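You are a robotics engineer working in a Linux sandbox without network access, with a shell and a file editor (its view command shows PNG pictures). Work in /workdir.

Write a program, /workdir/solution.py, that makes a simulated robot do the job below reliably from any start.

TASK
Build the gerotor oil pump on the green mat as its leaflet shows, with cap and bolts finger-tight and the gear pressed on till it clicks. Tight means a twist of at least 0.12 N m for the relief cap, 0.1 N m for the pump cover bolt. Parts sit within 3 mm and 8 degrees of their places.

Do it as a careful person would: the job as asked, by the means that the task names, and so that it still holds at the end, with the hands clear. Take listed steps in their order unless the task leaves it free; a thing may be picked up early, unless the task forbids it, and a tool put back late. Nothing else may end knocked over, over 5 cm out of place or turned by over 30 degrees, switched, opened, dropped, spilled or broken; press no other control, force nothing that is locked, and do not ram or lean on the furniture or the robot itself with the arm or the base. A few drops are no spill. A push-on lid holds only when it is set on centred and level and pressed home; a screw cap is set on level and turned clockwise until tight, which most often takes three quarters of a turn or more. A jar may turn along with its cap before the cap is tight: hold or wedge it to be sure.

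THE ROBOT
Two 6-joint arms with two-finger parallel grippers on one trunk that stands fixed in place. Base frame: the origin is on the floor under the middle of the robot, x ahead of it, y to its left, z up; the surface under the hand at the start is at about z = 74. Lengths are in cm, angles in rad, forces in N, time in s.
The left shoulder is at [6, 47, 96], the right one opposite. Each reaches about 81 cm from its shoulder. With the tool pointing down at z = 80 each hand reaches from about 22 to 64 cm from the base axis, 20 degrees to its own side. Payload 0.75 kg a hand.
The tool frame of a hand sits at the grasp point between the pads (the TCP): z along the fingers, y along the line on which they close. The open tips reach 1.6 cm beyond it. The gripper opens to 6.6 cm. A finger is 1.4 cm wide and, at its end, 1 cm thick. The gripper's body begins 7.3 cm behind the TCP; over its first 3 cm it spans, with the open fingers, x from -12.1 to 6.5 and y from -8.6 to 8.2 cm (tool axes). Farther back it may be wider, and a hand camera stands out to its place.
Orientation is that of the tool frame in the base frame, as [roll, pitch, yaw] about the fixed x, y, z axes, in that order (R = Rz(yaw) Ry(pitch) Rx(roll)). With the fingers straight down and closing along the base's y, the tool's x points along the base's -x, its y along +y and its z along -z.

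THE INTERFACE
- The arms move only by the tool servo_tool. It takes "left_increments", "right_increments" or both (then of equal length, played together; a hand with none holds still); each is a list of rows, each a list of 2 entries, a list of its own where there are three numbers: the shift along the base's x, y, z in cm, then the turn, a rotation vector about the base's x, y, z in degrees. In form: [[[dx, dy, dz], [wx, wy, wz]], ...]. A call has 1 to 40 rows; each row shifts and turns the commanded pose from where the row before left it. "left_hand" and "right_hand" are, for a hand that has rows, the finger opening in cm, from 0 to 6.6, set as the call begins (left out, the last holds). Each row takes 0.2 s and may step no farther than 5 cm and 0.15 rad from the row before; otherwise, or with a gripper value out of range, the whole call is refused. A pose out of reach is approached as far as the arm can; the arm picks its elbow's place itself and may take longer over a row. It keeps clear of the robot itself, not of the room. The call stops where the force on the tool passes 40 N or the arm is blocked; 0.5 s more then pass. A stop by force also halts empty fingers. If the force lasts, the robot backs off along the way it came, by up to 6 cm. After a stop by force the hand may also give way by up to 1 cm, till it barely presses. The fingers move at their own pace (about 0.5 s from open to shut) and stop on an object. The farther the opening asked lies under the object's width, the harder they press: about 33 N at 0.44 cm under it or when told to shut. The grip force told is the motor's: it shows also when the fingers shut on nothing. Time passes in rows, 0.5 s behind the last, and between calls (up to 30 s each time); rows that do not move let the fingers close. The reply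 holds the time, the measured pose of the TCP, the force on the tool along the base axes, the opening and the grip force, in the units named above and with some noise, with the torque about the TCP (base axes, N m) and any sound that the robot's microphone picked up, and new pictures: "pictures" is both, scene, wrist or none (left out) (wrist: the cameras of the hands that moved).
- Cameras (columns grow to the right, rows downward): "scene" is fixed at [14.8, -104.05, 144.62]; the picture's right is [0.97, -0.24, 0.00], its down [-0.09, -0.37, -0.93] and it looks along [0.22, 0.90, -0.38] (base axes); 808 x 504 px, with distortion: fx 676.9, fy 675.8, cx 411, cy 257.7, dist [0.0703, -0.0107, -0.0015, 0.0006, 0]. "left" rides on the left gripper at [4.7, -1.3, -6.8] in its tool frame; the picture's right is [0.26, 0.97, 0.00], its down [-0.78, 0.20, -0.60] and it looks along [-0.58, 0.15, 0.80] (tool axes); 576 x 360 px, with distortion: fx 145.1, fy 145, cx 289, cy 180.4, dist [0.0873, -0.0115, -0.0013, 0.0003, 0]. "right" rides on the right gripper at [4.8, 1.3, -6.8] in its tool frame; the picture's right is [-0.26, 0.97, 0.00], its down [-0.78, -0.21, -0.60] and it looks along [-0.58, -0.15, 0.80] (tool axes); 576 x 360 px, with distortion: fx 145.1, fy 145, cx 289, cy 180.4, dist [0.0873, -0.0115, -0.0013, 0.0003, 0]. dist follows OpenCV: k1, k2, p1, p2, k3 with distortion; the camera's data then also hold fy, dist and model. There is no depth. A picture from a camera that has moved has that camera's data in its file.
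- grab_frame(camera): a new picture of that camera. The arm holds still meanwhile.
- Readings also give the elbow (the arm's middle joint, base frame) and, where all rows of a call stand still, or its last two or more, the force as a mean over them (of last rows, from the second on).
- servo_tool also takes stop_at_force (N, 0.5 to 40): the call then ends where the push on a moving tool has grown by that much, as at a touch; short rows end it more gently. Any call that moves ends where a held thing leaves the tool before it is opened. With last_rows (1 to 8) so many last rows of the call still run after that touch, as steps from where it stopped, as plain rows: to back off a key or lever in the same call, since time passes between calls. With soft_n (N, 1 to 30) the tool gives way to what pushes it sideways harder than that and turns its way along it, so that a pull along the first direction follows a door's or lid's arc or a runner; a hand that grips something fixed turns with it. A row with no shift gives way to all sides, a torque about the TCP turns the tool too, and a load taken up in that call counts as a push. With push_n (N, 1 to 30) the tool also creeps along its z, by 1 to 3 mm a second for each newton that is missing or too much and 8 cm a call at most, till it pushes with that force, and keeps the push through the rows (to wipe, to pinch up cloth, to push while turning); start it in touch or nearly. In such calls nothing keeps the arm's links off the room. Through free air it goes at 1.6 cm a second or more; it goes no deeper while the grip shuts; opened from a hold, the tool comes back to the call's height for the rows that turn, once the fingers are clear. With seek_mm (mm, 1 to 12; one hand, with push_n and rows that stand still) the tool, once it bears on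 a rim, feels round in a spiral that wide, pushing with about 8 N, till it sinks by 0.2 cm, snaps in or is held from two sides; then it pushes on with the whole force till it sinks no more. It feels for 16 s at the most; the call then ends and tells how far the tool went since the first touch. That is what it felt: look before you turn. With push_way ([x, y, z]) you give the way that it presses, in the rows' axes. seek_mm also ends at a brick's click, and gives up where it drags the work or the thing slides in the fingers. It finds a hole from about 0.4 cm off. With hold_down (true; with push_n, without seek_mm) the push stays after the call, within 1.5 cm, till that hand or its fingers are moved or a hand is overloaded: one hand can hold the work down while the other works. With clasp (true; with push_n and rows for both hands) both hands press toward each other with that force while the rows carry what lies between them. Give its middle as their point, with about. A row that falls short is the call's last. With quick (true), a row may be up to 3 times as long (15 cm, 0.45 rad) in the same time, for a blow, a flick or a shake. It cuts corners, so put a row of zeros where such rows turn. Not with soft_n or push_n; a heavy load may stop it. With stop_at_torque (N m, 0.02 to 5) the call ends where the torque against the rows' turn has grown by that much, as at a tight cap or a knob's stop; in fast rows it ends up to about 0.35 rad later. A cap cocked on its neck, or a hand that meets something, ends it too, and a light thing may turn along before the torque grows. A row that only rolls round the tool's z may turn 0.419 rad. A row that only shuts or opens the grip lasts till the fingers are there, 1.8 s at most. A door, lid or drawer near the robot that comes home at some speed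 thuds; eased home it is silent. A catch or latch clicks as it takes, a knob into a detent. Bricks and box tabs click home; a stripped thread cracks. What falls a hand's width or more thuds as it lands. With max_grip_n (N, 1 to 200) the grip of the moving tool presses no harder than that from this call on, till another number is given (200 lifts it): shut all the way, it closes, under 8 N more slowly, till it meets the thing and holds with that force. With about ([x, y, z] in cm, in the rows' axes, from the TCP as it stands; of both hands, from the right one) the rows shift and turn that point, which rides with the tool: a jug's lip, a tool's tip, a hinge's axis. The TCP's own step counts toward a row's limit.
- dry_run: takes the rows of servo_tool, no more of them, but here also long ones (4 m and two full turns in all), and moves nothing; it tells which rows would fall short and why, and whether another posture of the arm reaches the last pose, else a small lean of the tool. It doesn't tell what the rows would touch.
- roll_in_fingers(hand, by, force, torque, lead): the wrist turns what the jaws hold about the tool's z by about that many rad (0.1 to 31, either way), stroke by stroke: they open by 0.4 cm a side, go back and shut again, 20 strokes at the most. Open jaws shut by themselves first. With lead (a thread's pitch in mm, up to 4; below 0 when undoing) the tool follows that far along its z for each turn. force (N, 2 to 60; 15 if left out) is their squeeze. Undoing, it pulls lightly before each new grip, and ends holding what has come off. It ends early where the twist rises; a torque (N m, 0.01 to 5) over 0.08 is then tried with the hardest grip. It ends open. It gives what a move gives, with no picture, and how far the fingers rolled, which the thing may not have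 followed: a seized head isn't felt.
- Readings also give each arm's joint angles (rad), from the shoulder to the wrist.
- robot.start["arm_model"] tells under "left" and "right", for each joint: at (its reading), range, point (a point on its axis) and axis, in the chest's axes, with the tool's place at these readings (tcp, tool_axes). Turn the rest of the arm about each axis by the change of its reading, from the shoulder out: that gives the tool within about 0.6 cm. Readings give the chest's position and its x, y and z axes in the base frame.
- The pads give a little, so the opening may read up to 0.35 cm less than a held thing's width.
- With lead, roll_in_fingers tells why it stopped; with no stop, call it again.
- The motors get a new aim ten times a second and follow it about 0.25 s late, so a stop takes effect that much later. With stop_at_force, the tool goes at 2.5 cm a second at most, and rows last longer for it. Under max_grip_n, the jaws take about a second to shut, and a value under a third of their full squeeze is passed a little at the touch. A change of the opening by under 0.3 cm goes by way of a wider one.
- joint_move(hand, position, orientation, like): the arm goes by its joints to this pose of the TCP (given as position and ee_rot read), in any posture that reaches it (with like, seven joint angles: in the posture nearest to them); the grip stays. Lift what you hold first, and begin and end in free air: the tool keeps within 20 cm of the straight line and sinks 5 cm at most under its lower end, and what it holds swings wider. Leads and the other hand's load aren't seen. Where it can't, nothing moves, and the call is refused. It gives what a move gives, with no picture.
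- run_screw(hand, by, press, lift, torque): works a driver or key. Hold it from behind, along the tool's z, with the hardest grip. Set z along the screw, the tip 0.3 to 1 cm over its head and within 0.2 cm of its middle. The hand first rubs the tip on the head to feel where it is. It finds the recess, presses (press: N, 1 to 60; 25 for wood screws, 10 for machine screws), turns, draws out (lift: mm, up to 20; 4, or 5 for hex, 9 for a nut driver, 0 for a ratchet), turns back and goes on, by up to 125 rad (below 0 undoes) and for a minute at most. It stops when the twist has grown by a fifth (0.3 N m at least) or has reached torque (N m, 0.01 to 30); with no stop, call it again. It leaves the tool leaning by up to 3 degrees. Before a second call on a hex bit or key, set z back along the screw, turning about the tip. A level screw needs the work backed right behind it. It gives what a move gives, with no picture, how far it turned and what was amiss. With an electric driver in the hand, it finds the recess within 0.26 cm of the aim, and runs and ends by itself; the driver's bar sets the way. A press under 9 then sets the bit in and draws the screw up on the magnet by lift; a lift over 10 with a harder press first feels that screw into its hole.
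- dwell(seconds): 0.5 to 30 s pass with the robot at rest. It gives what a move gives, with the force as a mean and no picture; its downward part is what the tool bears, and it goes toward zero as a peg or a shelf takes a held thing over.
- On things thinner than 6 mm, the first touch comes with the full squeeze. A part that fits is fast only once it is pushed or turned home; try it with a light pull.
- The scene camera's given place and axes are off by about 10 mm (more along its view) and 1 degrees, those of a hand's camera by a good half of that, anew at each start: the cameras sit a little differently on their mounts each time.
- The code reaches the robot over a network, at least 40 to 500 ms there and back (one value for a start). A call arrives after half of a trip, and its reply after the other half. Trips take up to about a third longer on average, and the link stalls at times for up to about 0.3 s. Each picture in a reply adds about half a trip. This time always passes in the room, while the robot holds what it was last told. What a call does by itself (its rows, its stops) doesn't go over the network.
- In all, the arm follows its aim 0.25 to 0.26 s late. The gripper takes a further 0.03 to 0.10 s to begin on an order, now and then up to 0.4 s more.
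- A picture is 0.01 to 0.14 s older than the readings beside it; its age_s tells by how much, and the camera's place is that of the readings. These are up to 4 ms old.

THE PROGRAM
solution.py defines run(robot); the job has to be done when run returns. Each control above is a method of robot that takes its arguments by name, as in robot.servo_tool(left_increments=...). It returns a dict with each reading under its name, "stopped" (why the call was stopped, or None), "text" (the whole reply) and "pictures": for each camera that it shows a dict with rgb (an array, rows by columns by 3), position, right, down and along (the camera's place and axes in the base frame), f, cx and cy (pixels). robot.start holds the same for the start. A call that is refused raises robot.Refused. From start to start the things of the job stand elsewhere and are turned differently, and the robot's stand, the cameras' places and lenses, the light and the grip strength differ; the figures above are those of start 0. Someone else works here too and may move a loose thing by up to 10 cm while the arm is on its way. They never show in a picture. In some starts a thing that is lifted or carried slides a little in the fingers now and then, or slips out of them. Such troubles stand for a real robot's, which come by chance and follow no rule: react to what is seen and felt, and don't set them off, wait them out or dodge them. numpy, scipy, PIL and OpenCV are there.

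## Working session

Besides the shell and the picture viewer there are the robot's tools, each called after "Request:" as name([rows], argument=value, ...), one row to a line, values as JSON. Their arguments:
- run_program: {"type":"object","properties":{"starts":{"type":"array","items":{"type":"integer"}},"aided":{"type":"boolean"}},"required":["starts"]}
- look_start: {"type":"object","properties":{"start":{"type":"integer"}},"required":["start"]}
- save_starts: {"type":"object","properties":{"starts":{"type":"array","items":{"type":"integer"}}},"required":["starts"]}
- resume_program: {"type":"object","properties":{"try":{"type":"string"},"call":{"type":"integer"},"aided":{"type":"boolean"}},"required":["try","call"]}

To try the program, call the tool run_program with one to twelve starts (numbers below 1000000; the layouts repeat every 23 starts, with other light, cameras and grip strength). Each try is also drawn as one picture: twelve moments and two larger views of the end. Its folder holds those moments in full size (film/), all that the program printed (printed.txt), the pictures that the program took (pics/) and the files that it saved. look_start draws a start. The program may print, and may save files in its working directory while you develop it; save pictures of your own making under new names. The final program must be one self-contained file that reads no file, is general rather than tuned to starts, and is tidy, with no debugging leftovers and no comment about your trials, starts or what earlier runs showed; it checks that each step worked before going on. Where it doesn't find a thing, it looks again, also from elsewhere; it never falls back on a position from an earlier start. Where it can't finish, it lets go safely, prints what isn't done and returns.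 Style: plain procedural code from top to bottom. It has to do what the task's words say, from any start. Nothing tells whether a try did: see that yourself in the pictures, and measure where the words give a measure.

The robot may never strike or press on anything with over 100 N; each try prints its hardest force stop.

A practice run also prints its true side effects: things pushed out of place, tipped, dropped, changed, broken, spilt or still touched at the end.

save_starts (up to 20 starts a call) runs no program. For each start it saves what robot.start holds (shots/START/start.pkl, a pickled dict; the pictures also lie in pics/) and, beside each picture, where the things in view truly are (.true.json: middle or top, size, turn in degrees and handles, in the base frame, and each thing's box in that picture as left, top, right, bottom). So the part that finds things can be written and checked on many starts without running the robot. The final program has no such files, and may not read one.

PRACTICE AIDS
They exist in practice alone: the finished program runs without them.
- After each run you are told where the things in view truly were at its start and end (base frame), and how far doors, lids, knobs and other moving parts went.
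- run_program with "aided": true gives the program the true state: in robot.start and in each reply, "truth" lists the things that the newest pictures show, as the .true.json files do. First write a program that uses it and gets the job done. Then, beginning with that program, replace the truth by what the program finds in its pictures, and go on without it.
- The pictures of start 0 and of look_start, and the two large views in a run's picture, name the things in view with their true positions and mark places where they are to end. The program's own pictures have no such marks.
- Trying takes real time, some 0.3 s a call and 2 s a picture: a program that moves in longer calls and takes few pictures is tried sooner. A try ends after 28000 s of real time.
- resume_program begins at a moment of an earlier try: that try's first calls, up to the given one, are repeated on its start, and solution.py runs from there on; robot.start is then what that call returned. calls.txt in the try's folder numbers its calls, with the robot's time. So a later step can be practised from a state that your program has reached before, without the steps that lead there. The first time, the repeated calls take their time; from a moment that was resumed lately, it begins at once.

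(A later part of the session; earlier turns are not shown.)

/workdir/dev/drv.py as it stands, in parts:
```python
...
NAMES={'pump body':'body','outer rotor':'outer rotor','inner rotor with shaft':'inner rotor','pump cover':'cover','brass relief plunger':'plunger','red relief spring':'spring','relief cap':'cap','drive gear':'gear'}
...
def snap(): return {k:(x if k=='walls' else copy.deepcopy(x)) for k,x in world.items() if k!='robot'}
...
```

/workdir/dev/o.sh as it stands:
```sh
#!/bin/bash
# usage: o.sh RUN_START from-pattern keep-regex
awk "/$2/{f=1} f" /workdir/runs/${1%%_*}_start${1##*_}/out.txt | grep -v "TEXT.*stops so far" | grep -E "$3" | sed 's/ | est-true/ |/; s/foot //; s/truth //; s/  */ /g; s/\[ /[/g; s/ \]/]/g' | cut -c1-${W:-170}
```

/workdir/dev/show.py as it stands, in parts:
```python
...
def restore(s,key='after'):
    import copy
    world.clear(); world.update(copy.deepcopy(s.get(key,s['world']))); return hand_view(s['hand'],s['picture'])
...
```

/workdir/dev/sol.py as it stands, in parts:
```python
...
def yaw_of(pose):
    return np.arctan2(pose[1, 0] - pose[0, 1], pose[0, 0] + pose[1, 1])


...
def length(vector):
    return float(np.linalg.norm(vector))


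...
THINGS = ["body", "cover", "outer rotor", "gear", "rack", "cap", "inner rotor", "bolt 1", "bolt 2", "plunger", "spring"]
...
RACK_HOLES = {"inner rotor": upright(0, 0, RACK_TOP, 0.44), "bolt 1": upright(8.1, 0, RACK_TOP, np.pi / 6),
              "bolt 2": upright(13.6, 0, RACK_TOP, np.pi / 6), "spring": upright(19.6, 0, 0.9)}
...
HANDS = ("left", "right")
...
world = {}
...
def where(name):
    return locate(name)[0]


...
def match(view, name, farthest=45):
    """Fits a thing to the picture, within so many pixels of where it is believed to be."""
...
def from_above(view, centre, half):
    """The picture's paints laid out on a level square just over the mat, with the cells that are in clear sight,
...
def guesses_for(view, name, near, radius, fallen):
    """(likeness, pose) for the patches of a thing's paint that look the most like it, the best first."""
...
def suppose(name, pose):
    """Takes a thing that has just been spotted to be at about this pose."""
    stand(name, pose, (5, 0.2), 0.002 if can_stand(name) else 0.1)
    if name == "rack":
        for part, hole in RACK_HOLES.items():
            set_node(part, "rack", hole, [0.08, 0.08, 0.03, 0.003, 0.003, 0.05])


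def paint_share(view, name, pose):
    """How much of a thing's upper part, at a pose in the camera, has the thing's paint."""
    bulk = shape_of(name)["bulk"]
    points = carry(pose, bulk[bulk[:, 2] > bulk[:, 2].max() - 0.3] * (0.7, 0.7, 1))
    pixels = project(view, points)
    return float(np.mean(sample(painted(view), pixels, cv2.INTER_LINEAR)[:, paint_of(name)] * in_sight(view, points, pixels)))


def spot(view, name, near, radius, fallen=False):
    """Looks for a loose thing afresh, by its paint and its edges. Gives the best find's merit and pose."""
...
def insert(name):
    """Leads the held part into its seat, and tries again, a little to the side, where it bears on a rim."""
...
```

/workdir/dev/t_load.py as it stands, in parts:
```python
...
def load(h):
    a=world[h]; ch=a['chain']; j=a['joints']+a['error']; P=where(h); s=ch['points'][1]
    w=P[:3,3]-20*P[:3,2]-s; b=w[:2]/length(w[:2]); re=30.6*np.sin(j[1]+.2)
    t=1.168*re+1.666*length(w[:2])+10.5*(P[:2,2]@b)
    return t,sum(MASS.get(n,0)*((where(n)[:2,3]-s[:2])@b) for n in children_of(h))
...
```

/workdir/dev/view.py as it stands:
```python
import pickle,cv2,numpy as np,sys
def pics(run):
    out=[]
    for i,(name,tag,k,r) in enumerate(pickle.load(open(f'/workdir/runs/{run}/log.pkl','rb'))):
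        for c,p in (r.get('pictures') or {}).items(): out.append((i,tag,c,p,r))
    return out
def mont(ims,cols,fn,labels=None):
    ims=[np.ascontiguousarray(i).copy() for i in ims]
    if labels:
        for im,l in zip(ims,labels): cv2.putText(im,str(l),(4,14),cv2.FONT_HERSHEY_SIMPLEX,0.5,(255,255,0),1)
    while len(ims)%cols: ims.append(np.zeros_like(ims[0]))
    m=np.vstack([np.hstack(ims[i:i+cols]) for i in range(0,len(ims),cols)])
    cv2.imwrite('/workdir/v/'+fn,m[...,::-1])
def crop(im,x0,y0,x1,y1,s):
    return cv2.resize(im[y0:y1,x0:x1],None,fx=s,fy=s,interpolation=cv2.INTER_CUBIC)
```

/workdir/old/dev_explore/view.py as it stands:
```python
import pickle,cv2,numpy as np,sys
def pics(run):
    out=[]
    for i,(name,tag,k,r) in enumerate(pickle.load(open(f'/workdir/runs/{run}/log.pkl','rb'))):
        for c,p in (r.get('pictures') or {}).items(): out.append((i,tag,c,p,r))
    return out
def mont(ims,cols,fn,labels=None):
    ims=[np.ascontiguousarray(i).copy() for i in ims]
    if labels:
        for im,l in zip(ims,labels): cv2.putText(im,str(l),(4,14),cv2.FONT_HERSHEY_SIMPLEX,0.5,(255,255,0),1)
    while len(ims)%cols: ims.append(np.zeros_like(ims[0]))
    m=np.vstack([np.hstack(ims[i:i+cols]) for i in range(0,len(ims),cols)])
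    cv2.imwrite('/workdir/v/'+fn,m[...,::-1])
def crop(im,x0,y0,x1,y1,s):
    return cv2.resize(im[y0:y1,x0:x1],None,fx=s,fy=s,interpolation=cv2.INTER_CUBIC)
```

```bash
cd /workdir; grep -c crack runs/020_start*/out.txt; grep -h "TEXT" runs/020_start*/out.txt | cut -d' ' -f6- | cut -c1-70 | sed 's/[0-9.-]\+/N/g' | sort | uniq -c | sort -rn | head; W=150 dev/o.sh 020_12 "# screw_in cap" "." | grep -v " pic " | head -150
```

```text
runs/020_start12/out.txt:0
runs/020_start13/out.txt:0
runs/020_start26/out.txt:0
runs/020_start42/out.txt:0
runs/020_start52/out.txt:0
runs/020_start6/out.txt:0
runs/020_start7/out.txt:0
runs/020_start98/out.txt:0
      1 heard: snap
# screw_in cap @329
 lowered -0.22 miss [0.15 0.1] p 0.0
 bear z 3.82 tip [51.39 -15.78 78.24] Fz 21.6 p 17.9 tw 0.050 lag 5 w 2.12
 cap [51.2, -15.3, 78.8] yaw -69.0 tilt 1 [77.8, 79.7] | [0.11 -0.24 -0.] yaw -0.4 lean 0.4 
 body [46.5, -16.2, 76.1] yaw -80.0 tilt 0 [74.0, 78.1] | [0.02 -0.19 -0.02] yaw 0.0 lean 0.2 
 stroke tip [51.25 -15.38 78.02] Fz 20.2 p 16.5 tw -0.038 lag 4 w 2.12
 bear z 3.72 tip [51.46 -15.97 78.21] Fz 22.0 p 15.9 tw 0.052 lag 0 w 2.12
 cap [51.1, -15.4, 78.7] yaw 49.0 tilt 0 [77.7, 79.6] | [0.12 -0.35 -0.] yaw -178.9 lean 0.2 
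 body [46.3, -16.2, 76.1] yaw -81.0 tilt 0 [74.0, 78.1] | [0.11 -0.3 -0.02] yaw -0.1 lean 0.2 
 stroke tip [51.19 -15.25 78.03] Fz 17.6 p 14.7 tw 0.048 lag 0 w 2.12
 bear z 3.63 tip [51.52 -15.98 78.17] Fz 20.7 p 15.9 tw -0.031 lag 1 w 2.13
 cap [51.1, -15.4, 78.6] yaw 168.0 tilt 0 [77.6, 79.5] | [-0.03 -0.59 0.01] yaw 60.8 lean 0.2 
 body [46.4, -16.2, 76.1] yaw -81.0 tilt 0 [74.0, 78.1] | [-0.15 -0.45 -0.02] yaw -1.2 lean 0.2 
 stroke tip [51.22 -15.26 77.97] Fz 20.1 p 14.6 tw 0.002 lag -4 w 2.13
 bear z 3.53 tip [51.61 -16.33 77.95] Fz 21.9 p 15.7 tw 0.014 lag -3 w 2.14
 cap [51.1, -15.6, 78.5] yaw -73.0 tilt 0 [77.5, 79.4] | [0.02 -0.37 0.01] yaw -59.0 lean 0.2 
 body [46.3, -16.3, 76.1] yaw -82.0 tilt 0 [74.0, 78.1] | [0.02 -0.34 -0.02] yaw -0.0 lean 0.2 
 stroke tip [51.24 -15.25 77.54] Fz 16.2 p 13.2 tw 0.016 lag -2 w 2.14
 bear z 3.44 tip [51.55 -16.2 77.84] Fz 26.7 p 15.8 tw 0.041 lag -1 w 2.12
 cap [51.2, -15.6, 78.4] yaw 47.0 tilt 0 [77.4, 79.3] | [-0.12 -0.52 0.02] yaw 179.7 lean 0.2 
 body [46.4, -16.2, 76.1] yaw -83.0 tilt 0 [74.0, 78.1] | [-0.14 -0.46 -0.02] yaw -0.5 lean 0.3 
 stroke tip [51.27 -15.48 77.6] Fz 19.4 p 14.4 tw 0.045 lag -3 w 2.12
 bear z 3.34 tip [51.69 -16.27 77.83] Fz 24.1 p 15.9 tw 0.023 lag 5 w 2.12
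 cap [51.3, -15.7, 78.3] yaw 165.0 tilt 0 [77.3, 79.2] | [-0.02 -0.39 0.01] yaw 60.9 lean 0.2 
 body [46.5, -16.2, 76.1] yaw -83.0 tilt 0 [74.0, 78.1] | [-0.04 -0.4 -0.02] yaw -0.8 lean 0.3 
 stroke tip [51.3 -15.37 77.4] Fz 18.7 p 13.3 tw -0.155 lag 13 w 2.12
Trouble: the body is not where it was @395
 at expect < screw_in < fit
# back_off @395
# fit cap @399
# check_seated cap @399
 seated True [0.02 5.82 3.19] lean 0 yaw -15
 cap [51.1, -15.7, 78.2] yaw -74.0 tilt 0 [77.2, 79.1] | [0.11 -0.2 -0.03] yaw -60.5 lean 0.2 
 body [46.3, -15.8, 76.0] yaw -89.0 tilt 0 [74.0, 78.1] | [0.07 -0.13 0.08] yaw -0.4 lean 0.3 
# screw_in cap @400
 lowered -0.07 miss [0.14 0.06] p 0.0
 bear z 3.20 tip [51.35 -16.39 77.43] Fz 20.3 p 16.0 tw 0.040 lag -3 w 2.13
 cap [51.0, -15.8, 78.2] yaw -75.0 tilt 1 [77.2, 79.1] | [0.24 -0.16 -0.03] yaw -59.7 lean 0.3 
 body [46.2, -15.9, 76.1] yaw -90.0 tilt 0 [74.0, 78.2] | [0.19 -0.1 -0.02] yaw 0.6 lean 0.3 
 STOP 412 stopped in row 3 (right hand): the torque grew by the amount asked; the commanded pose is now the measured one
 stroke tip [51.29 -16.47 77.43] Fz 1.8 p -0.0 tw 0.172 lag -5 w 2.13
 at stop tip [51.29 -16.47 77.43] Fz 1.8 p -0.0 tw 0.172 lag -5 w 2.13
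 rest tip [51.29 -16.47 77.43] Fz 2.3 p -0.0 tw 0.162 lag -3 w 2.13
 yaws -89.0 [(-86.0, [77.2, 79.1])]
 repress tip [51.32 -16.48 77.4] Fz 23.2 p 18.8 tw 0.136 lag 6 w 2.12
 creep 5 tip [51.32 -16.48 77.4] Fz 22.8 p 19.3 tw 0.004 lag 17 w 2.12
 creep -2 tip [51.31 -16.48 77.4] Fz 21.7 p 19.8 tw -0.159 lag 22 w 2.12
 creep -9 tip [51.31 -16.48 77.4] Fz 20.2 p 19.7 tw -0.196 lag 27 w 2.12
 yaws -89.0 [(-87.0, [77.2, 79.1])]
 creep -17 tip [51.3 -16.49 77.41] Fz 20.2 p 19.7 tw -0.195 lag 31 w 2.12
 creep -30 tip [51.29 -16.49 77.41] Fz 19.3 p 19.2 tw -0.196 lag 30 w 2.12
 creep -42 tip [51.28 -16.49 77.41] Fz 19.6 p 19.9 tw -0.242 lag 30 w 2.12
 yaws -90.0 [(-88.0, [77.2, 79.1])]
 creep -53 tip [51.26 -16.5 77.41] Fz 18.3 p 19.2 tw -0.245 lag 31 w 2.12
 creep -66 tip [51.25 -16.49 77.41] Fz 18.5 p 19.0 tw -0.149 lag 30 w 2.12
 creep -74 tip [51.26 -16.49 77.4] Fz 24.4 p 19.0 tw -0.267 lag 34 w 2.12
 yaws -91.0 [(-90.0, [77.2, 79.1])]
 creep -90 tip [51.24 -16.48 77.4] Fz 22.6 p 18.8 tw -0.256 lag 30 w 2.12
 creep -99 tip [51.23 -16.48 77.41] Fz 18.6 p 18.9 tw -0.220 lag 33 w 2.12
 creep -114 tip [51.22 -16.48 77.4] Fz 23.1 p 18.8 tw -0.245 lag 30 w 2.12
 yaws -92.0 [(-92.0, [77.2, 79.1])]
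 cap [51.0, -15.8, 78.2] yaw -92.0 tilt 0 [77.2, 79.1] | [0.06 -0.27 -0.02] yaw 179.7 lean 0.3 
 body [46.2, -15.7, 76.0] yaw -92.0 tilt 0 [74.0, 78.1] | [0. -0.17 0.08] yaw -0.4 lean 0.3 
# fit cover @431
# inspect cover @431
 spot cover 0.78 [55.8 -0.3 74.]t0
 cover [55.4, -0.1, 75.0] yaw -22.0 tilt 0 [74.0, 76.0] | [0.2 -0.28 0.] yaw 179.9 lean 0.0 
# pick right cover [0.3 0.5 2.5]t33 @434
 lowered -0.10 miss [0.07 -0.] p 0.1
 in hand cover [0.87 -0.02 2.44] axis [-0.55 0.01 -0.83] w 2.57
 cover [55.2, -0.1, 78.0] yaw -29.0 tilt 0 [77.0, 79.0] | [0.26 -0.23 -0.02] yaw -172.7 lean 0.4 
# put right cover [52. -30.7 74.]t0 @453
 in hand cover [0.89 -0.03 2.45] axis [-0.56 0.01 -0.83] w 2.57
 cover [51.7, -30.5, 76.4] yaw -158.0 tilt 1 [75.3, 77.5] | [-0.17 -0.2 0.17] yaw -172.8 lean 1.2 
 lowered 0.45 miss [-0.27 -0.06] p 5.9
 cover [52.5, -30.4, 75.0] yaw -157.0 tilt 0 [74.0, 76.0] | [-0.18 -0.19 0.01] yaw -172.2 lean 0.0 
# inspect cover @467
 spot cover 0.85 [52.5 -30.8 74.]t0
 cover [52.5, -30.4, 75.0] yaw -157.0 tilt 0 [74.0, 76.0] | [-0.1 -0.3 0.02] yaw 179.4 lean 0.0 
# pick right cover [0.2 -0.1 2.5]t0 @469
 lowered 0.23 miss [-0.1 -0.07] p 4.3
 in hand cover [0.38 -0.03 2.84] axis [0. 0. -1.] w 2.56
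 cover [52.4, -30.3, 78.1] yaw -161.0 tilt 0 [77.0, 79.1] | [-0.07 -0.28 0.04] yaw 179.8 lean 0.3 
# insert cover @492
 in hand cover [0.39 -0.03 2.86] axis [0.02 0.01 -1.] w 2.56
 cover [45.3, -15.8, 83.6] yaw -92.0 tilt 0 [82.5, 84.6] | [0.03 -0.23 0.04] yaw 179.8 lean 1.3 
 lowered 0.12 miss [-0.07 -0.07] p 2.0
 cover [45.3, -15.5, 77.8] yaw -93.0 tilt 0 [76.8, 78.8] | [0. -0.27 0.07] yaw -179.5 lean 0.3 
 body [46.2, -15.7, 76.0] yaw -92.0 tilt 0 [74.0, 78.1] | [0.01 -0.19 0.07] yaw -0.5 lean 0.3 
# check_seated cover @517
 seated True [0. 0. 2.78] lean 0 yaw 180
 cover [45.3, -15.5, 77.8] yaw -94.0 tilt 0 [76.8, 78.8] | [-0. -0.27 -0.] yaw 179.9 lean 0.2 
 body [46.2, -15.7, 76.0] yaw -92.0 tilt 0 [74.0, 78.1] | [0.06 -0.15 0.07] yaw -2.1 lean 0.3 
# fit bolt 1 @518
# pick right bolt 1 [-0.1 0.2 2.2]t0 @518
 lowered -0.01 miss [0.01 0.08] p 0.0
 in hand bolt 1 [0.06 0.01 2.22] axis [0.01 -0.01 -1.] w 1.19
 bolt 1 [32.8, -7.9, 79.2] yaw -89.0 tilt 1 [77.9, 80.6] | [0.04 -0.02 -0.03] yaw 0.2 lean 0.1 
# insert bolt 1 @534
 in hand bolt 1 [0.05 0.02 2.22] axis [0.01 -0.01 -1.] w 1.19
 bolt 1 [45.6, -10.7, 80.2] yaw -83.0 tilt 1 [78.9, 81.5] | [0.13 -0.1 -0.06] yaw 0.8 lean 0.1 
 lowered 0.09 miss [0.11 -0.02] p 2.2
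 bolt 1 [45.5, -10.7, 78.0] yaw -86.0 tilt 0 [76.7, 79.3] | [0.08 -0.05 -0.03] yaw 2.2 lean 1.1 
 body [46.2, -15.6, 76.0] yaw -93.0 tilt 0 [74.0, 78.1] | [0.06 -0.14 0.07] yaw -0.9 lean 0.3 
# check_seated bolt 1 @555
 seated True [-4.88 0.01 4.08] lean 0 yaw 40
 bolt 1 [45.5, -10.7, 78.0] yaw -86.0 tilt 0 [76.7, 79.3] | [0.14 -0.09 -0.12] yaw 2.5 lean 0.3 
 body [46.2, -15.6, 76.0] yaw -93.0 tilt 0 [74.0, 78.1] | [0.07 -0.13 0.07] yaw -0.9 lean 0.3 
# screw_in bolt 1 @556
 lowered -0.08 miss [0.08 0.01] p 0.6
Trouble: the fingers did not get the bolt 1 @570
 at bear_down < screw_in < fit
# back_off @570
# fit bolt 1 @574
# check_seated bolt 1 @574
 seated True [-4.9 0.02 4.07] lean 0 yaw 40
 bolt 1 [45.5, -10.6, 78.0] yaw -91.0 tilt 0 [76.7, 79.3] | [0.05 -0.21 -0.13] yaw 7.9 lean 0.4 
 body [46.2, -15.6, 76.0] yaw -93.0 tilt 0 [74.0, 78.1] | [0.01 -0.16 0.08] yaw -0.3 lean 0.3 
# screw_in bolt 1 @575
 lowered -0.11 miss [0.18 0.23] p 0.7
Trouble: the fingers did not get the bolt 1 @589
 at bear_down < screw_in < fit
# back_off @589
# fit bolt 1 @593
# check_seated bolt 1 @593
 seated True [-4.9 0.02 4.07] lean 0 yaw 38
 bolt 1 [45.5, -10.6, 78.0] yaw -95.0 tilt 0 [76.7, 79.3] | [0.07 -0.19 -0.12] yaw 9.8 lean 0.5 
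 body [46.2, -15.6, 76.0] yaw -93.0 tilt 0 [74.0, 78.1] | [0.01 -0.15 0.08] yaw -0.6 lean 0.3 
# screw_in bolt 1 @594
 lowered -0.04 miss [-0.06 -0.01] p 1.0
 bear z 4.08 tip [46.13 -10.44 78.15] Fz 20.6 p 16.0 tw 0.009 lag 35 w 1.48
 bolt 1 [45.7, -10.3, 78.0] yaw -99.0 tilt 0 [76.7, 79.3] | [-0.04 -0.5 -0.11] yaw 9.8 lean 0.5 
 body [46.2, -15.3, 76.0] yaw -95.0 tilt 0 [74.0, 78.1] | [0.04 -0.47 0.08] yaw 0.9 lean 0.3 
 stroke tip [45.5 -10.17 77.73] Fz 11.7 p 13.2 tw -0.081 lag 36 w 1.54
Trouble: the body is not where it was @612
 at expect < screw_in < fit
# back_off @612
# fit bolt 1 @616
# check_seated bolt 1 @616
 seated True [-4.91 -0. 4.05] lean 0 yaw 19
 bolt 1 [45.6, -10.4, 78.0] yaw 18.0 tilt 0 [76.7, 79.3] | [0.07 -0.08 -0.14] yaw -121.9 lean 0.3 
 body [46.2, -15.3, 76.0] yaw -94.0 tilt 0 [74.0, 78.1] | [0.15 -0.15 0.08] yaw 0.7 lean 0.3 
# screw_in bolt 1 @617
 lowered 0.11 miss [-0.05 -0.12] p 1.5
 bear z 4.07 tip [45.99 -10.46 78.45] Fz 22.4 p 16.1 tw 0.045 lag 12 w 1.19
 bolt 1 [45.6, -10.2, 78.0] yaw 16.0 tilt 0 [76.7, 79.3] | [0.19 -0.34 -0.13] yaw -121.3 lean 0.3 
 body [46.2, -15.2, 76.0] yaw -95.0 tilt 0 [74.0, 78.1] | [0.14 -0.32 0.08] yaw 0.0 lean 0.3 
 stroke tip [45.65 -10.15 78.43] Fz 23.3 p 15.9 tw -0.029 lag 17 w 1.23
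 bear z 4.02 tip [46.01 -10.43 78.43] Fz 23.4 p 15.9 tw 0.039 lag 13 w 1.16
 bolt 1 [45.7, -10.2, 77.9] yaw 133.0 tilt 0 [76.6, 79.2] | [0.07 -0.17 -0.07] yaw 121.1 lean 0.3 
```

```bash
cd /workdir; W=150 dev/o.sh 020_12 "# screw_in bolt 1 @617" "." | grep -v " pic " | grep -A32 "STOP.*torque" | cut -c1-110 | head -110
```

```text
 STOP 734 stopped in row 3 (right hand): the torque grew by the amount asked; the commanded pose is now the me
 stroke tip [46.36 -9.33 77.78] Fz 0.5 p -3.8 tw -0.010 lag -3 w 1.43
 at stop tip [46.36 -9.33 77.78] Fz 0.5 p -3.8 tw -0.010 lag -3 w 1.43
 rest tip [46.37 -9.33 77.78] Fz 0.3 p -3.7 tw -0.038 lag -1 w 1.43
 yaws -99.0 [(-117.0, [76.0, 78.6])]
 repress tip [46.4 -9.34 77.75] Fz 27.2 p 21.0 tw 0.011 lag 1 w 1.44
 creep 0 tip [46.4 -9.34 77.75] Fz 25.8 p 21.0 tw -0.141 lag 13 w 1.44
 creep -2 tip [46.4 -9.34 77.76] Fz 25.3 p 21.0 tw -0.360 lag 22 w 1.44
 creep -14 tip [46.39 -9.34 77.76] Fz 24.2 p 21.0 tw -0.421 lag 22 w 1.44
 yaws -99.0 [(-117.0, [76.0, 78.6])]
 creep -20 tip [46.39 -9.35 77.76] Fz 24.5 p 21.0 tw -0.342 lag 28 w 1.44
 creep -33 tip [46.39 -9.35 77.76] Fz 24.8 p 21.0 tw -0.341 lag 27 w 1.44
 creep -47 tip [46.4 -9.36 77.75] Fz 25.5 p 21.0 tw -0.401 lag 25 w 1.44
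 yaws -99.0 [(-118.0, [76.0, 78.6])]
 creep -56 tip [46.4 -9.36 77.75] Fz 26.3 p 21.0 tw -0.381 lag 28 w 1.49
 creep -69 tip [46.4 -9.36 77.75] Fz 25.0 p 21.0 tw -0.382 lag 27 w 1.48
 creep -78 tip [46.4 -9.36 77.75] Fz 25.8 p 21.0 tw -0.391 lag 30 w 1.48
 yaws -99.0 [(-118.0, [76.0, 78.6])]
 creep -94 tip [46.42 -9.36 77.75] Fz 26.2 p 21.0 tw -0.422 lag 26 w 1.48
 creep -100 tip [46.42 -9.36 77.75] Fz 25.4 p 21.0 tw -0.422 lag 32 w 1.48
 creep -115 tip [46.43 -9.36 77.75] Fz 25.9 p 21.0 tw -0.461 lag 29 w 1.46
 yaws -99.0 [(-119.0, [76.0, 78.6])]
 bolt 1 [45.9, -9.2, 77.3] yaw -119.0 tilt 0 [76.0, 78.6] | [0.3 -0.12 -0.04] yaw -81.0 lean 0.3 
 body [46.2, -14.2, 76.0] yaw -99.0 tilt 0 [74.0, 78.1] | [0.05 -0.12 0.08] yaw -1.6 lean 0.3 
# fit bolt 2 @753
# pick right bolt 2 [-0.1 0.2 2.2]t0 @753
 lowered 0.08 miss [-0.12 -0.04] p 1.7
 in hand bolt 2 [0.11 0.01 2.22] axis [-0.02 -0. -1.] w 1.18
 bolt 2 [32.5, -13.7, 79.1] yaw -89.0 tilt 1 [77.8, 80.4] | [0.08 -0.06 -0.08] yaw 0.7 lean 0.2 
# insert bolt 2 @769
 in hand bolt 2 [0.11 0.02 2.28] axis [-0.02 0. -1.] w 1.18
 bolt 2 [44.5, -18.4, 80.5] yaw 130.0 tilt 3 [79.1, 81.9] | [0.03 -0.23 0.] yaw -0.1 lean 2.8 
 lowered 0.83 miss [-0.25 -0.19] p 6.4
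--
 STOP 881 stopped in row 34 (right hand): the torque grew by the amount asked; the commanded pose is now the m
 stroke tip [41.81 -20.84 77.82] Fz -0.3 p -0.7 tw -0.011 lag -3 w 1.51
 at stop tip [41.81 -20.84 77.82] Fz -0.3 p -0.7 tw -0.011 lag -3 w 1.51
 rest tip [41.81 -20.85 77.82] Fz -1.9 p -0.9 tw 0.009 lag 7 w 1.51
 yaws -109.0 [(95.0, [76.7, 79.3])]
 repress tip [41.81 -20.85 77.76] Fz 28.9 p 18.6 tw 0.071 lag 13 w 1.51
 creep 14 tip [41.81 -20.86 77.76] Fz 30.0 p 18.5 tw -0.015 lag 26 w 1.51
 creep 11 tip [41.81 -20.85 77.76] Fz 29.3 p 18.6 tw -0.113 lag 36 w 1.51
 creep 7 tip [41.81 -20.85 77.76] Fz 29.6 p 18.6 tw -0.213 lag 43 w 1.51
 yaws -109.0 [(95.0, [76.7, 79.3])]
 creep -0 tip [41.81 -20.83 77.76] Fz 28.1 p 18.9 tw -0.292 lag 48 w 1.51
 creep -9 tip [41.81 -20.83 77.76] Fz 29.3 p 18.7 tw -0.366 lag 51 w 1.52
 creep -17 tip [41.8 -20.82 77.75] Fz 28.9 p 18.9 tw -0.375 lag 55 w 1.52
 yaws -109.0 [(94.0, [76.7, 79.3])]
 creep -26 tip [41.81 -20.81 77.75] Fz 29.4 p 19.2 tw -0.452 lag 58 w 1.52
 creep -44 tip [41.79 -20.78 77.74] Fz 27.8 p 19.2 tw -0.421 lag 52 w 1.52
 creep -50 tip [41.79 -20.78 77.75] Fz 27.5 p 19.1 tw -0.409 lag 58 w 1.52
 yaws -109.0 [(91.0, [76.7, 79.3])]
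 creep -78 tip [41.79 -20.76 77.74] Fz 30.5 p 18.9 tw -0.317 lag 42 w 1.52
 creep -84 tip [41.79 -20.74 77.74] Fz 28.5 p 19.4 tw -0.429 lag 48 w 1.52
 creep -93 tip [41.78 -20.74 77.75] Fz 27.7 p 19.4 tw -0.371 lag 52 w 1.52
 yaws -109.0 [(89.0, [76.7, 79.3])]
Trouble: the body is not where it was @898
 at expect < screw_in < fit
# back_off @898
# fit bolt 2 @902
# check_seated bolt 2 @902
 seated True [4.91 0. 4.03] lean 0 yaw 39
 bolt 2 [42.3, -21.0, 78.0] yaw 89.0 tilt 0 [76.7, 79.3] | [-0.07 -0.12 -0.1] yaw 170.3 lean 0.3 
 body [44.9, -16.7, 76.0] yaw -109.0 tilt 0 [74.0, 78.1] | [-0.08 -0.14 0.09] yaw -1.1 lean 0.3 
# screw_in bolt 2 @903
 lowered 0.01 miss [-0.05 -0.04] p 0.3
Trouble: the fingers did not get the bolt 2 @915
--
 STOP 1013 stopped in row 10 (right hand): the torque grew by the amount asked; the commanded pose is now the 
 stroke tip [39.81 -23.32 77.87] Fz -1.0 p -0.0 tw 0.076 lag 4 w 1.25
 at stop tip [39.81 -23.32 77.87] Fz -1.0 p -0.0 tw 0.076 lag 4 w 1.25
 rest tip [39.81 -23.31 77.89] Fz 0.0 p -0.0 tw 0.068 lag 10 w 1.25
 yaws -114.0 [(-88.0, [76.0, 78.6])]
 repress tip [39.84 -23.33 77.85] Fz 29.7 p 18.4 tw 0.078 lag 6 w 1.25
 creep 9 tip [39.84 -23.33 77.85] Fz 30.4 p 18.4 tw 0.006 lag 21 w 1.25
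 creep -6 tip [39.83 -23.33 77.84] Fz 30.0 p 18.4 tw -0.108 lag 18 w 1.25
 creep -11 tip [39.83 -23.33 77.84] Fz 30.5 p 18.4 tw -0.099 lag 25 w 1.25
 yaws -114.0 [(-89.0, [76.0, 78.6])]
 creep -23 tip [39.83 -23.33 77.84] Fz 30.7 p 18.4 tw -0.146 lag 25 w 1.25
 creep -35 tip [39.82 -23.33 77.84] Fz 30.0 p 18.4 tw -0.195 lag 25 w 1.25
 creep -44 tip [39.82 -23.32 77.84] Fz 28.9 p 18.5 tw -0.144 lag 28 w 1.25
 yaws -114.0 [(-90.0, [76.0, 78.6])]
 creep -56 tip [39.82 -23.32 77.83] Fz 29.3 p 18.3 tw -0.160 lag 28 w 1.25
 creep -67 tip [39.8 -23.31 77.84] Fz 26.4 p 18.5 tw -0.183 lag 29 w 1.25
 creep -82 tip [39.8 -23.32 77.84] Fz 26.5 p 18.4 tw -0.210 lag 26 w 1.25
 yaws -114.0 [(-91.0, [76.0, 78.6])]
 creep -92 tip [39.81 -23.32 77.83] Fz 29.6 p 18.6 tw -0.133 lag 28 w 1.25
 creep -104 tip [39.79 -23.32 77.84] Fz 25.5 p 18.7 tw -0.182 lag 28 w 1.25
 creep -115 tip [39.79 -23.31 77.84] Fz 24.7 p 18.5 tw -0.198 lag 28 w 1.25
 yaws -114.0 [(-93.0, [76.0, 78.6])]
 bolt 2 [39.8, -22.9, 77.3] yaw -93.0 tilt 0 [76.0, 78.6] | [-0.09 -0.12 -0.05] yaw 176.9 lean 0.3 
 body [42.7, -18.9, 76.0] yaw -114.0 tilt 0 [74.0, 78.1] | [-0.03 -0.09 0.1] yaw -1.1 lean 0.3 
# fit gear @1032
# inspect gear @1032
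 spot gear 0.80 [62.1 -20.4 74.]t0
 gear [61.9, -20.1, 74.9] yaw -52.0 tilt 0 [74.0, 75.8] | [0.13 -0.28 0.] yaw 59.8 lean 0.0 
# pick right gear [-0.1 -0.1 2.8]t14 @1035
Trouble: row 1 steps farther than a row can; nothing moved @1035
 at _answer < call < f < drive < turn_joints < move < travel < pick < fetch < fit
# back_off @1035
# fit gear @1039
```

```bash
cd /workdir; grep -E "pic .* call (3[4-9][0-9]|6[0-9][0-9]) " runs/020_start12/out.txt | cut -c1-200; cat dev/show.py
```

```text
  pic 72 call 345 right body:0.70/587/0 inner rotor:0.69/105/1 outer rotor:0.74/184/0 cap:0.67/99/1 cover:0.82/20/4
  pic 73 call 355 right body:0.71/606/1 inner rotor:0.69/107/1 outer rotor:0.77/178/0 cap:0.72/92/1 cover:0.81/31/5 gear:0.00/3/3
  pic 74 call 365 right body:0.69/587/1 inner rotor:0.67/103/1 outer rotor:0.73/177/0 cap:0.70/97/1 cover:0.82/34/3 gear:0.40/6/0
  pic 75 call 375 right body:0.66/600/1 inner rotor:0.65/115/1 outer rotor:0.72/171/0 cap:0.68/96/1 cover:0.83/45/5 gear:0.32/13/0
  pic 76 call 385 right body:0.68/588/1 inner rotor:0.66/107/1 outer rotor:0.71/172/0 cap:0.70/95/2 cover:0.79/85/4 gear:0.46/19/1
  pic 77 call 395 right body:0.36/611/6 inner rotor:0.72/102/6 outer rotor:0.73/171/4 cap:0.69/97/6 cover:0.74/74/0 gear:0.76/19/1
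  pic 115 call 612 right body:0.43/411/1 cover:0.71/203/1 inner rotor:0.43/52/1 gear:0.73/233/0 bolt 1:0.67/54/3 cap:0.24/120/0 rack:0.65/136/1
  pic 116 call 617 right body:0.66/383/0 bolt 1:0.60/25/0 bolt 1:0.59/27/1 bolt 1:0.59/32/0 bolt 1:0.60/32/0 bolt 1:0.58/28/1 bolt 1:0.64/27/0 bolt 1:0.64/27/0
  pic 117 call 620 right body:0.62/328/2 cover:0.51/180/1 inner rotor:0.56/20/0 bolt 1:0.62/34/1 cap:0.82/110/1 bolt 2:0.70/52/0 rack:0.80/156/1 gear:0.59/61/14
  pic 118 call 622 right body:0.56/351/0 cover:0.46/169/1 inner rotor:0.46/22/0 bolt 1:0.45/42/0 cap:0.78/117/1 bolt 2:0.67/56/0 rack:0.73/150/3 gear:0.63/44/5
  pic 119 call 633 right body:0.54/362/3 cover:0.63/142/3 inner rotor:0.53/26/0 bolt 1:0.45/52/4 cap:0.59/125/1 bolt 2:0.55/71/1 rack:0.61/150/4
  pic 120 call 643 right body:0.67/370/1 cover:0.71/154/1 inner rotor:0.56/29/1 bolt 1:0.70/54/0 cap:0.63/124/0 bolt 2:0.56/72/1 rack:0.67/154/2
  pic 121 call 652 right body:0.53/360/2 cover:0.52/146/2 inner rotor:0.51/32/0 bolt 1:0.57/52/4 cap:0.64/124/1 bolt 2:0.55/70/0 rack:0.66/153/3
  pic 122 call 662 right body:0.56/360/1 cover:0.60/144/2 inner rotor:0.42/34/0 bolt 1:0.61/51/3 cap:0.60/124/1 bolt 2:0.57/75/0 rack:0.66/154/3
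  pic 123 call 672 right body:0.54/362/1 cover:0.54/144/1 inner rotor:0.40/38/0 bolt 1:0.55/51/3 cap:0.64/124/1 bolt 2:0.58/75/0 rack:0.67/154/2
  pic 124 call 683 right body:0.61/359/1 bolt 1:0.62/30/0 bolt 1:0.57/33/0 bolt 1:0.50/31/0 bolt 1:0.47/32/0 bolt 1:0.50/31/0 bolt 1:0.61/31/0 bolt 1:0.62/30/0
  pic 125 call 686 right body:0.65/325/2 cover:0.54/176/1 inner rotor:0.61/20/1 bolt 1:0.66/33/1 cap:0.82/113/1 bolt 2:0.68/55/0 rack:0.78/155/1 gear:0.70/92/13
  pic 126 call 688 right body:0.62/336/1 cover:0.54/168/1 inner rotor:0.46/19/0 bolt 1:0.58/40/1 cap:0.78/119/1 bolt 2:0.59/60/0 rack:0.76/152/0 gear:0.59/52/5
  pic 127 call 699 right body:0.54/373/1 cover:0.56/149/2 inner rotor:0.59/32/0 bolt 1:0.54/50/2 cap:0.63/126/1 bolt 2:0.54/75/0 rack:0.66/154/2
import sys,pickle,glob
from sol import *
from view import mont
def load(run):
    return pickle.load(open(glob.glob(f'/workdir/runs/*{run}/snap.pkl')[-1],'rb'))
def restore(s,key='after'):
    import copy
    world.clear(); world.update(copy.deepcopy(s.get(key,s['world']))); return hand_view(s['hand'],s['picture'])
def draw(s,c=(288,130),h=(110,90),sc=2.6,key='after',dots=True):
    v=restore(s,key); cam=v['back']@inverse(where(v['hand']))
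    M=np.array([[sc,0,-(c[0]-h[0])*sc],[0,sc,-(c[1]-h[1])*sc]],float)
    im=cv2.warpAffine(s['picture']['rgb'],M,(int(2*h[0]*sc),int(2*h[1]*sc)),flags=cv2.INTER_CUBIC)
    for n,col in zip(THINGS,[(255,0,0),(0,255,255),(255,0,255),(255,128,0),(0,0,255),(255,0,255),(0,90,255),(0,0,255),(0,0,255),(0,255,255),(0,255,255)]):
        if known(n) and dots:
            for p in outline_in(v,cam@where(n),edges_of(v,n))['pixels']:
                q=M@np.r_[p,1]; cv2.circle(im,(int(q[0]*16),int(q[1]*16)),10,col,-1,cv2.LINE_AA,4)
    return im
if __name__=='__main__':
    S=load(sys.argv[1]); ids=[int(a) for a in sys.argv[2].split(',')]; mode=sys.argv[3] if len(sys.argv)>3 else ''
    k={}
    if 'f' in mode: k=dict(c=(288,180),h=(288,180),sc=1)
    if 'w' in mode: k=dict(c=(288,110),h=(200,110),sc=1.5)
    if 'z' in mode: k=dict(c=(288,140),h=(55,50),sc=4.4)
    mont([draw(S[i],dots='n' not in mode,key='world' if 'b' in mode else 'after',**k) for i in ids],min(len(ids),3 if 'z' in mode else 2),'a.png',ids)
```

```bash
cd /workdir; cat > dev/jumps.py <<'EOF'
import sys,pickle,glob,numpy as np
sys.path.insert(0,'/workdir/dev')
from sol import *
from drv import NAMES
for f in sorted(sum([glob.glob(f'/workdir/runs/{r}_start*/snap.pkl') for r in sys.argv[1:]],[])):
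    try: S=pickle.load(open(f,'rb'))
    except Exception: continue
    last={}; held={}
    for s in S:
        for n,p in s['world']['parent'].items():
            if p in HANDS and n in THINGS: held[n]=s['call']
        for t in s.get('truth') or []:
            n=NAMES.get(t['name'])
            if not n: continue
            c=np.array(t['centre'])
            if n in last and length(c-last[n][1])>1.0 and held.get(n,-1)<last[n][0]-1 and s['world']['parent'].get(n)!='body':
                print(f.split('/')[-2],n,'calls',last[n][0],s['call'],last[n][1],'->',c,'yaw',last[n][2],t['yaw'],'tilt',t['tilt'])
            last[n]=(s['call'],c,t['yaw'])
EOF
python3 dev/jumps.py 011 013 014 015 016 017 018 019 020 | cut -c1-170
```

```text
013_start29 body calls 185 193 [43.3  8.  76. ] -> [40.9  7.9 76.3] yaw 24.0 0.0 tilt 4
017_start75 body calls 94 101 [45.  7. 76.] -> [44.   6.7 76. ] yaw 30.0 35.0 tilt 0
020_start12 plunger calls 148 153 [44.2  5.  74.8] -> [41.7 -1.6 74.8] yaw 76.0 75.0 tilt 0
020_start52 cap calls 357 362 [28.6 -3.9 74.9] -> [ 28.2 -13.3  74.9] yaw -31.0 -43.0 tilt 0
```

```bash
cd /workdir; for s in 6 98; do grep -E "spot|Trouble|# survey|pic" runs/020_start$s/out.txt | head -42 | cut -c1-130 | awk 'NR<=14'; done
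```

```text
# survey @0
  pic 0 call 10 right 
   spot gear 0.79 [45.  -8.3 74. ]t0
  pic 1 call 12 right gear:0.68/156/1
   spot body 0.84 [45.7  6.7 74. ]t0
  pic 2 call 14 right 
  pic 3 call 24 left body:0.77/193/0 gear:0.63/39/0
   spot cover 0.71 [59.4 26.4 74. ]t0
   spot outer rotor 0.66 [46.6 26.  74. ]t0
  pic 4 call 26 left body:0.80/433/0 cover:0.80/121/0 gear:0.75/211/1 outer rotor:0.74/147/0
  pic 5 call 28 left cover:0.84/234/1
  pic 6 call 30 left body:0.77/232/0 cover:0.76/92/0 outer rotor:0.64/133/0 gear:0.58/11/0
  pic 7 call 32 left body:0.79/295/0 cover:0.82/176/0 outer rotor:0.79/158/1
  pic 8 call 34 left cover:0.86/233/1 body:0.86/271/1 gear:0.67/130/0
# survey @0
  pic 0 call 9 right 
   spot outer rotor 0.41 [43.8 13.6 74. ]t0
   spot gear 0.81 [45.3 -8.4 74. ]t0
  pic 1 call 11 right gear:0.63/157/0
   spot body 0.84 [45.7  6.7 74. ]t0
  pic 2 call 13 right 
  pic 3 call 23 left body:0.82/209/0 gear:0.77/69/0
   spot cover 0.73 [59.4 26.3 74. ]t0
   spot outer rotor 0.74 [46.4 25.9 74. ]t0
  pic 4 call 25 left body:0.84/444/0 cover:0.85/130/0 gear:0.79/213/0 outer rotor:0.77/152/0
  pic 5 call 27 left cover:0.86/237/0
  pic 6 call 29 left body:0.81/234/0 cover:0.84/113/0 outer rotor:0.71/140/0 gear:0.67/14/0
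  pic 7 call 31 left body:0.83/332/0 cover:0.85/180/0 outer rotor:0.82/163/1 gear:0.96/5/0
```

```bash
cd /workdir; grep -E "spot|Trouble|# survey|pic" runs/020_start6/out.txt | head -50 | cut -c1-130 | awk 'NR>14'; cd dev; python3 show.py 020_start6 0,3,4,6,9,12 fn
```

```text
  pic 9 call 38 right gear:0.76/40/0 body:0.88/136/1 cover:0.75/29/0
  pic 10 call 40 right gear:0.66/111/0 body:0.87/35/0
  pic 11 call 42 right body:0.85/392/1 gear:0.84/118/2 outer rotor:0.96/9/0
  pic 12 call 44 right body:0.85/392/0 gear:0.79/48/0
  pic 13 call 46 right gear:0.74/174/0
  pic 14 call 48 right 
  pic 15 call 52 left body:0.77/254/0 gear:0.74/203/0 cover:0.70/58/0 outer rotor:0.66/64/0
  pic 16 call 54 left body:0.76/252/0 cover:0.80/123/0 outer rotor:0.68/122/0
  pic 17 call 56 left cover:0.82/204/0 outer rotor:0.72/80/0
Trouble: not found: rack, cap, inner rotor, bolt 1, bolt 2, plunger, spring @56
# survey @60
  pic 18 call 68 left body:0.76/187/0 cover:0.74/47/0 outer rotor:0.61/55/0 gear:0.66/38/0
  pic 19 call 70 left body:0.79/429/0 cover:0.80/121/0 gear:0.75/205/1 outer rotor:0.74/145/1
  pic 20 call 72 left cover:0.83/230/1
  pic 21 call 82 right gear:0.77/49/0 body:0.77/92/0
   spot rack 0.87 [33.6 25.1 74. ]t0
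   spot cap 0.87 [ 37.3 -11.6  74. ]t0
   spot plunger 0.60 [30.8 -6.6 74. ]t0
  pic 22 call 84 right gear:0.67/158/0 body:0.87/287/1
  pic 23 call 86 right 
  pic 24 call 88 right gear:0.75/39/0 body:0.86/107/0 cover:0.78/25/0 cap:0.81/22/0 rack:0.73/25/0
   spot plunger 0.76 [30.6 -6.3 74. ]t0
  pic 25 call 90 right bolt 1:0.71/10/0 body:0.88/31/0 spring:0.88/30/0 gear:0.70/113/0 rack:0.76/253/1 cap:0.82/86/1 bolt 2:0.80/
  pic 26 call 92 right body:0.85/394/1 gear:0.83/113/1 outer rotor:0.96/11/0 body:0.85/394/1 gear:0.83/113/1 outer rotor:0.96/11/0
  pic 27 call 96 left bolt 2:0.41/20/0 gear:0.59/15/0 spring:0.58/14/0 plunger:0.68/15/1 body:0.77/237/0 rack:0.76/335/1 inner rot
  pic 28 call 98 left rack:0.66/130/0 spring:0.77/34/0 plunger:0.69/41/1 body:0.77/306/0 cover:0.81/176/0 outer rotor:0.79/158/1 c
  pic 29 call 100 left body:0.85/278/0 gear:0.66/130/0 cap:0.71/43/0 cover:0.88/234/1 body:0.85/278/0 gear:0.66/130/0 cap:0.71/43/
  pic 30 call 103 left cover:0.71/107/0 cap:0.77/110/0
   spot body 0.81 [45.7  5.7 74. ]t0
# pick left body [2.8 2.1 3.3]t0 @103
  pic 31 call 106 left body:0.77/426/0 gear:0.76/240/0 outer rotor:0.54/256/0 cover:0.72/186/0
  pic 32 call 108 left body:0.69/442/0 gear:0.73/180/0 outer rotor:0.54/169/1 cover:0.70/149/0
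  pic 33 call 116 left body:0.60/433/0 cover:0.49/228/0 gear:0.72/159/0 outer rotor:0.51/104/0
  pic 34 call 118 left body:0.45/359/11 cover:0.56/262/1 gear:0.73/188/1 outer rotor:0.50/100/1
  pic 35 call 122 left body:0.63/367/10
  pic 36 call 134 left body:0.79/436/0 outer rotor:0.60/236/0 gear:0.73/177/0 cover:0.84/78/0
```

View /workdir/v/a.png

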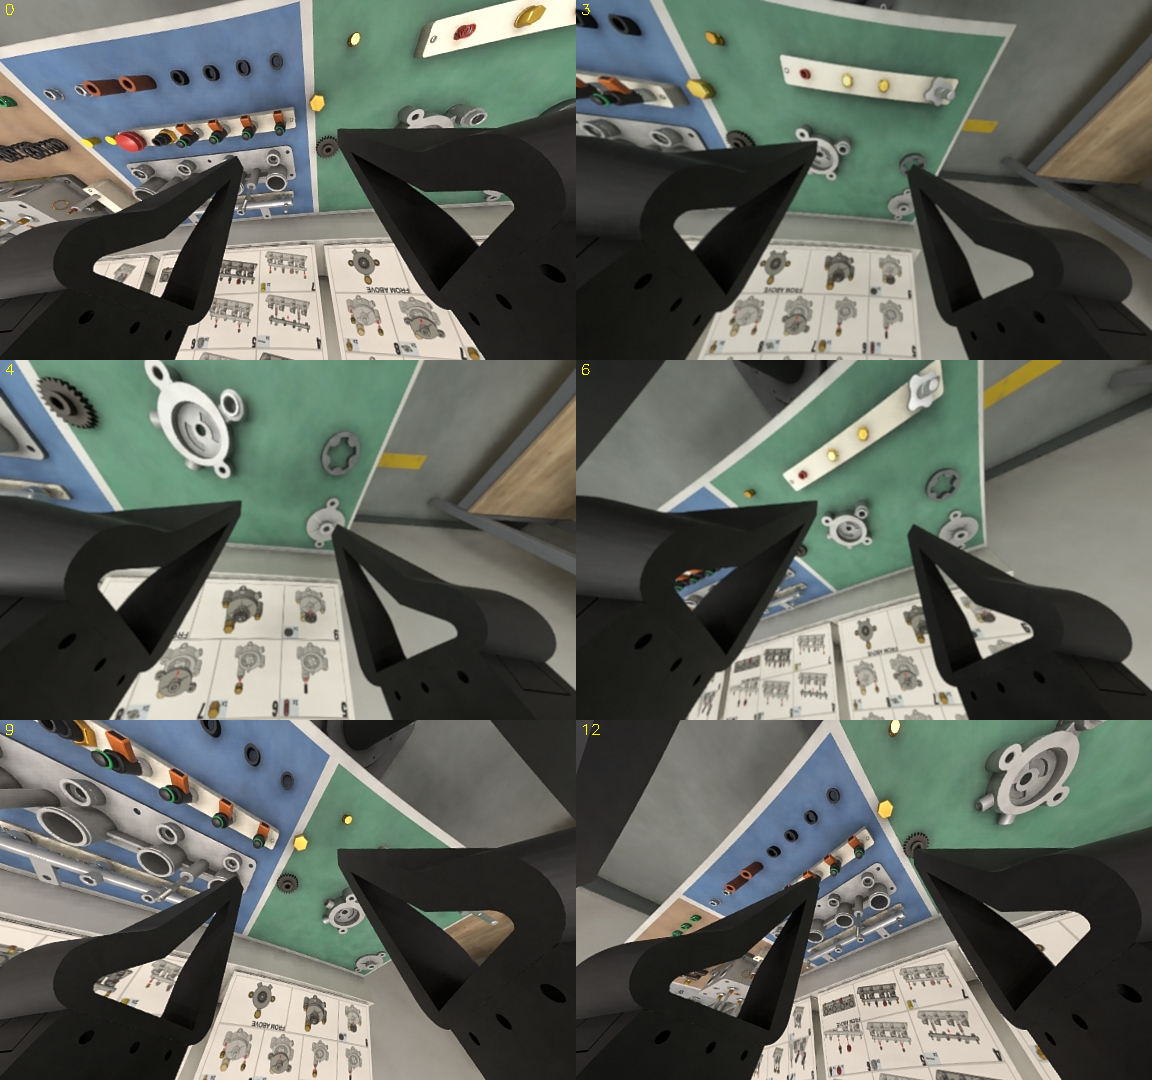

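```bash
cd /workdir/dev; export OMP_NUM_THREADS=1 OPENBLAS_NUM_THREADS=1; cat > t_rack.py <<'EOF'
from show import *
from view import mont
S=load(sys.argv[1]); ims=[]
for i in map(int,sys.argv[2].split(',')):
    v=restore(S[i],'after'); near=where(v['hand'])[:3,3]
    print(i,'cast',world[v['hand']]['cast'],'err',world[v['hand']]['error'].round(3))
    g=guesses_for(v,'rack',near,30,False); print([(round(l,2),p[:2,3].round(1).tolist(),round(np.degrees(yaw_of(p)))) for l,p in g[:4]], spot(v,'rack',near,30)[0])
    top=from_above(v,near,38); P=top['paint']
    im=(P[...,0,None]*(0,160,0)+P[...,1,None]*(200,200,200)+P[...,2,None]*(255,200,0)+P[...,3,None]*(255,0,0))*(0.3+0.7*top['seen'][...,None])*(0.6+0.4*top['within'][...,None])
    ims.append(np.clip(im,0,255).astype(np.uint8))
    for l,p in g[:3]:
        suppose('rack',p); f=match(v,'rack',3); print('  ',round(f['score'],2),round(f['strain']),[round(paint_share(v, part, f["pose"] @ RACK_HOLES[part]),2) for part in ("bolt 1", "bolt 2", "spring")])
mont(ims,3,'a.png',list(range(len(ims))))
EOF
python3 t_rack.py 020_start6 0,3,6
```

```text
0 cast [ 0.0235305  -0.05328137] err [0. 0. 0. 0. 0. 0.]
[(0.62, [30.4, 26.1], -87), (0.61, [31.4, 26.1], -90), (0.52, [29.6, 26.0], -84), (0.52, [32.5, 26.1], -93)] 0.0
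   0.8 0 [0.0, 0.99, 0.95]
   0.81 0 [0.0, 0.99, 0.95]
   0.81 0 [0.0, 0.99, 0.95]
3 cast [-0.01709443 -0.06967992] err [-0.    -0.002 -0.003  0.024 -0.007 -0.006]
[(0.95, [32.6, 24.8], -90), (0.75, [33.2, 24.8], -93), (0.72, [32.2, 24.8], -87), (0.5, [33.6, 24.7], -96)] 0.0
   0.8 1 [1.0, 0.26, 1.0]
   0.79 1 [1.0, 0.25, 1.0]
   0.79 1 [1.0, 0.25, 1.0]
6 cast [-0.01709443 -0.06967992] err [-0.001  0.001 -0.008  0.024 -0.001 -0.005]
[(0.93, [32.5, 24.5], -90), (0.75, [33.1, 24.5], -93), (0.71, [32.0, 24.5], -87), (0.5, [33.3, 24.4], -96)] 0.0
   0.74 0 [1.0, 0.11, 0.98]
   0.38 0 [0.99, 0.11, 0.98]
   0.34 0 [0.83, 0.14, 0.0]
```

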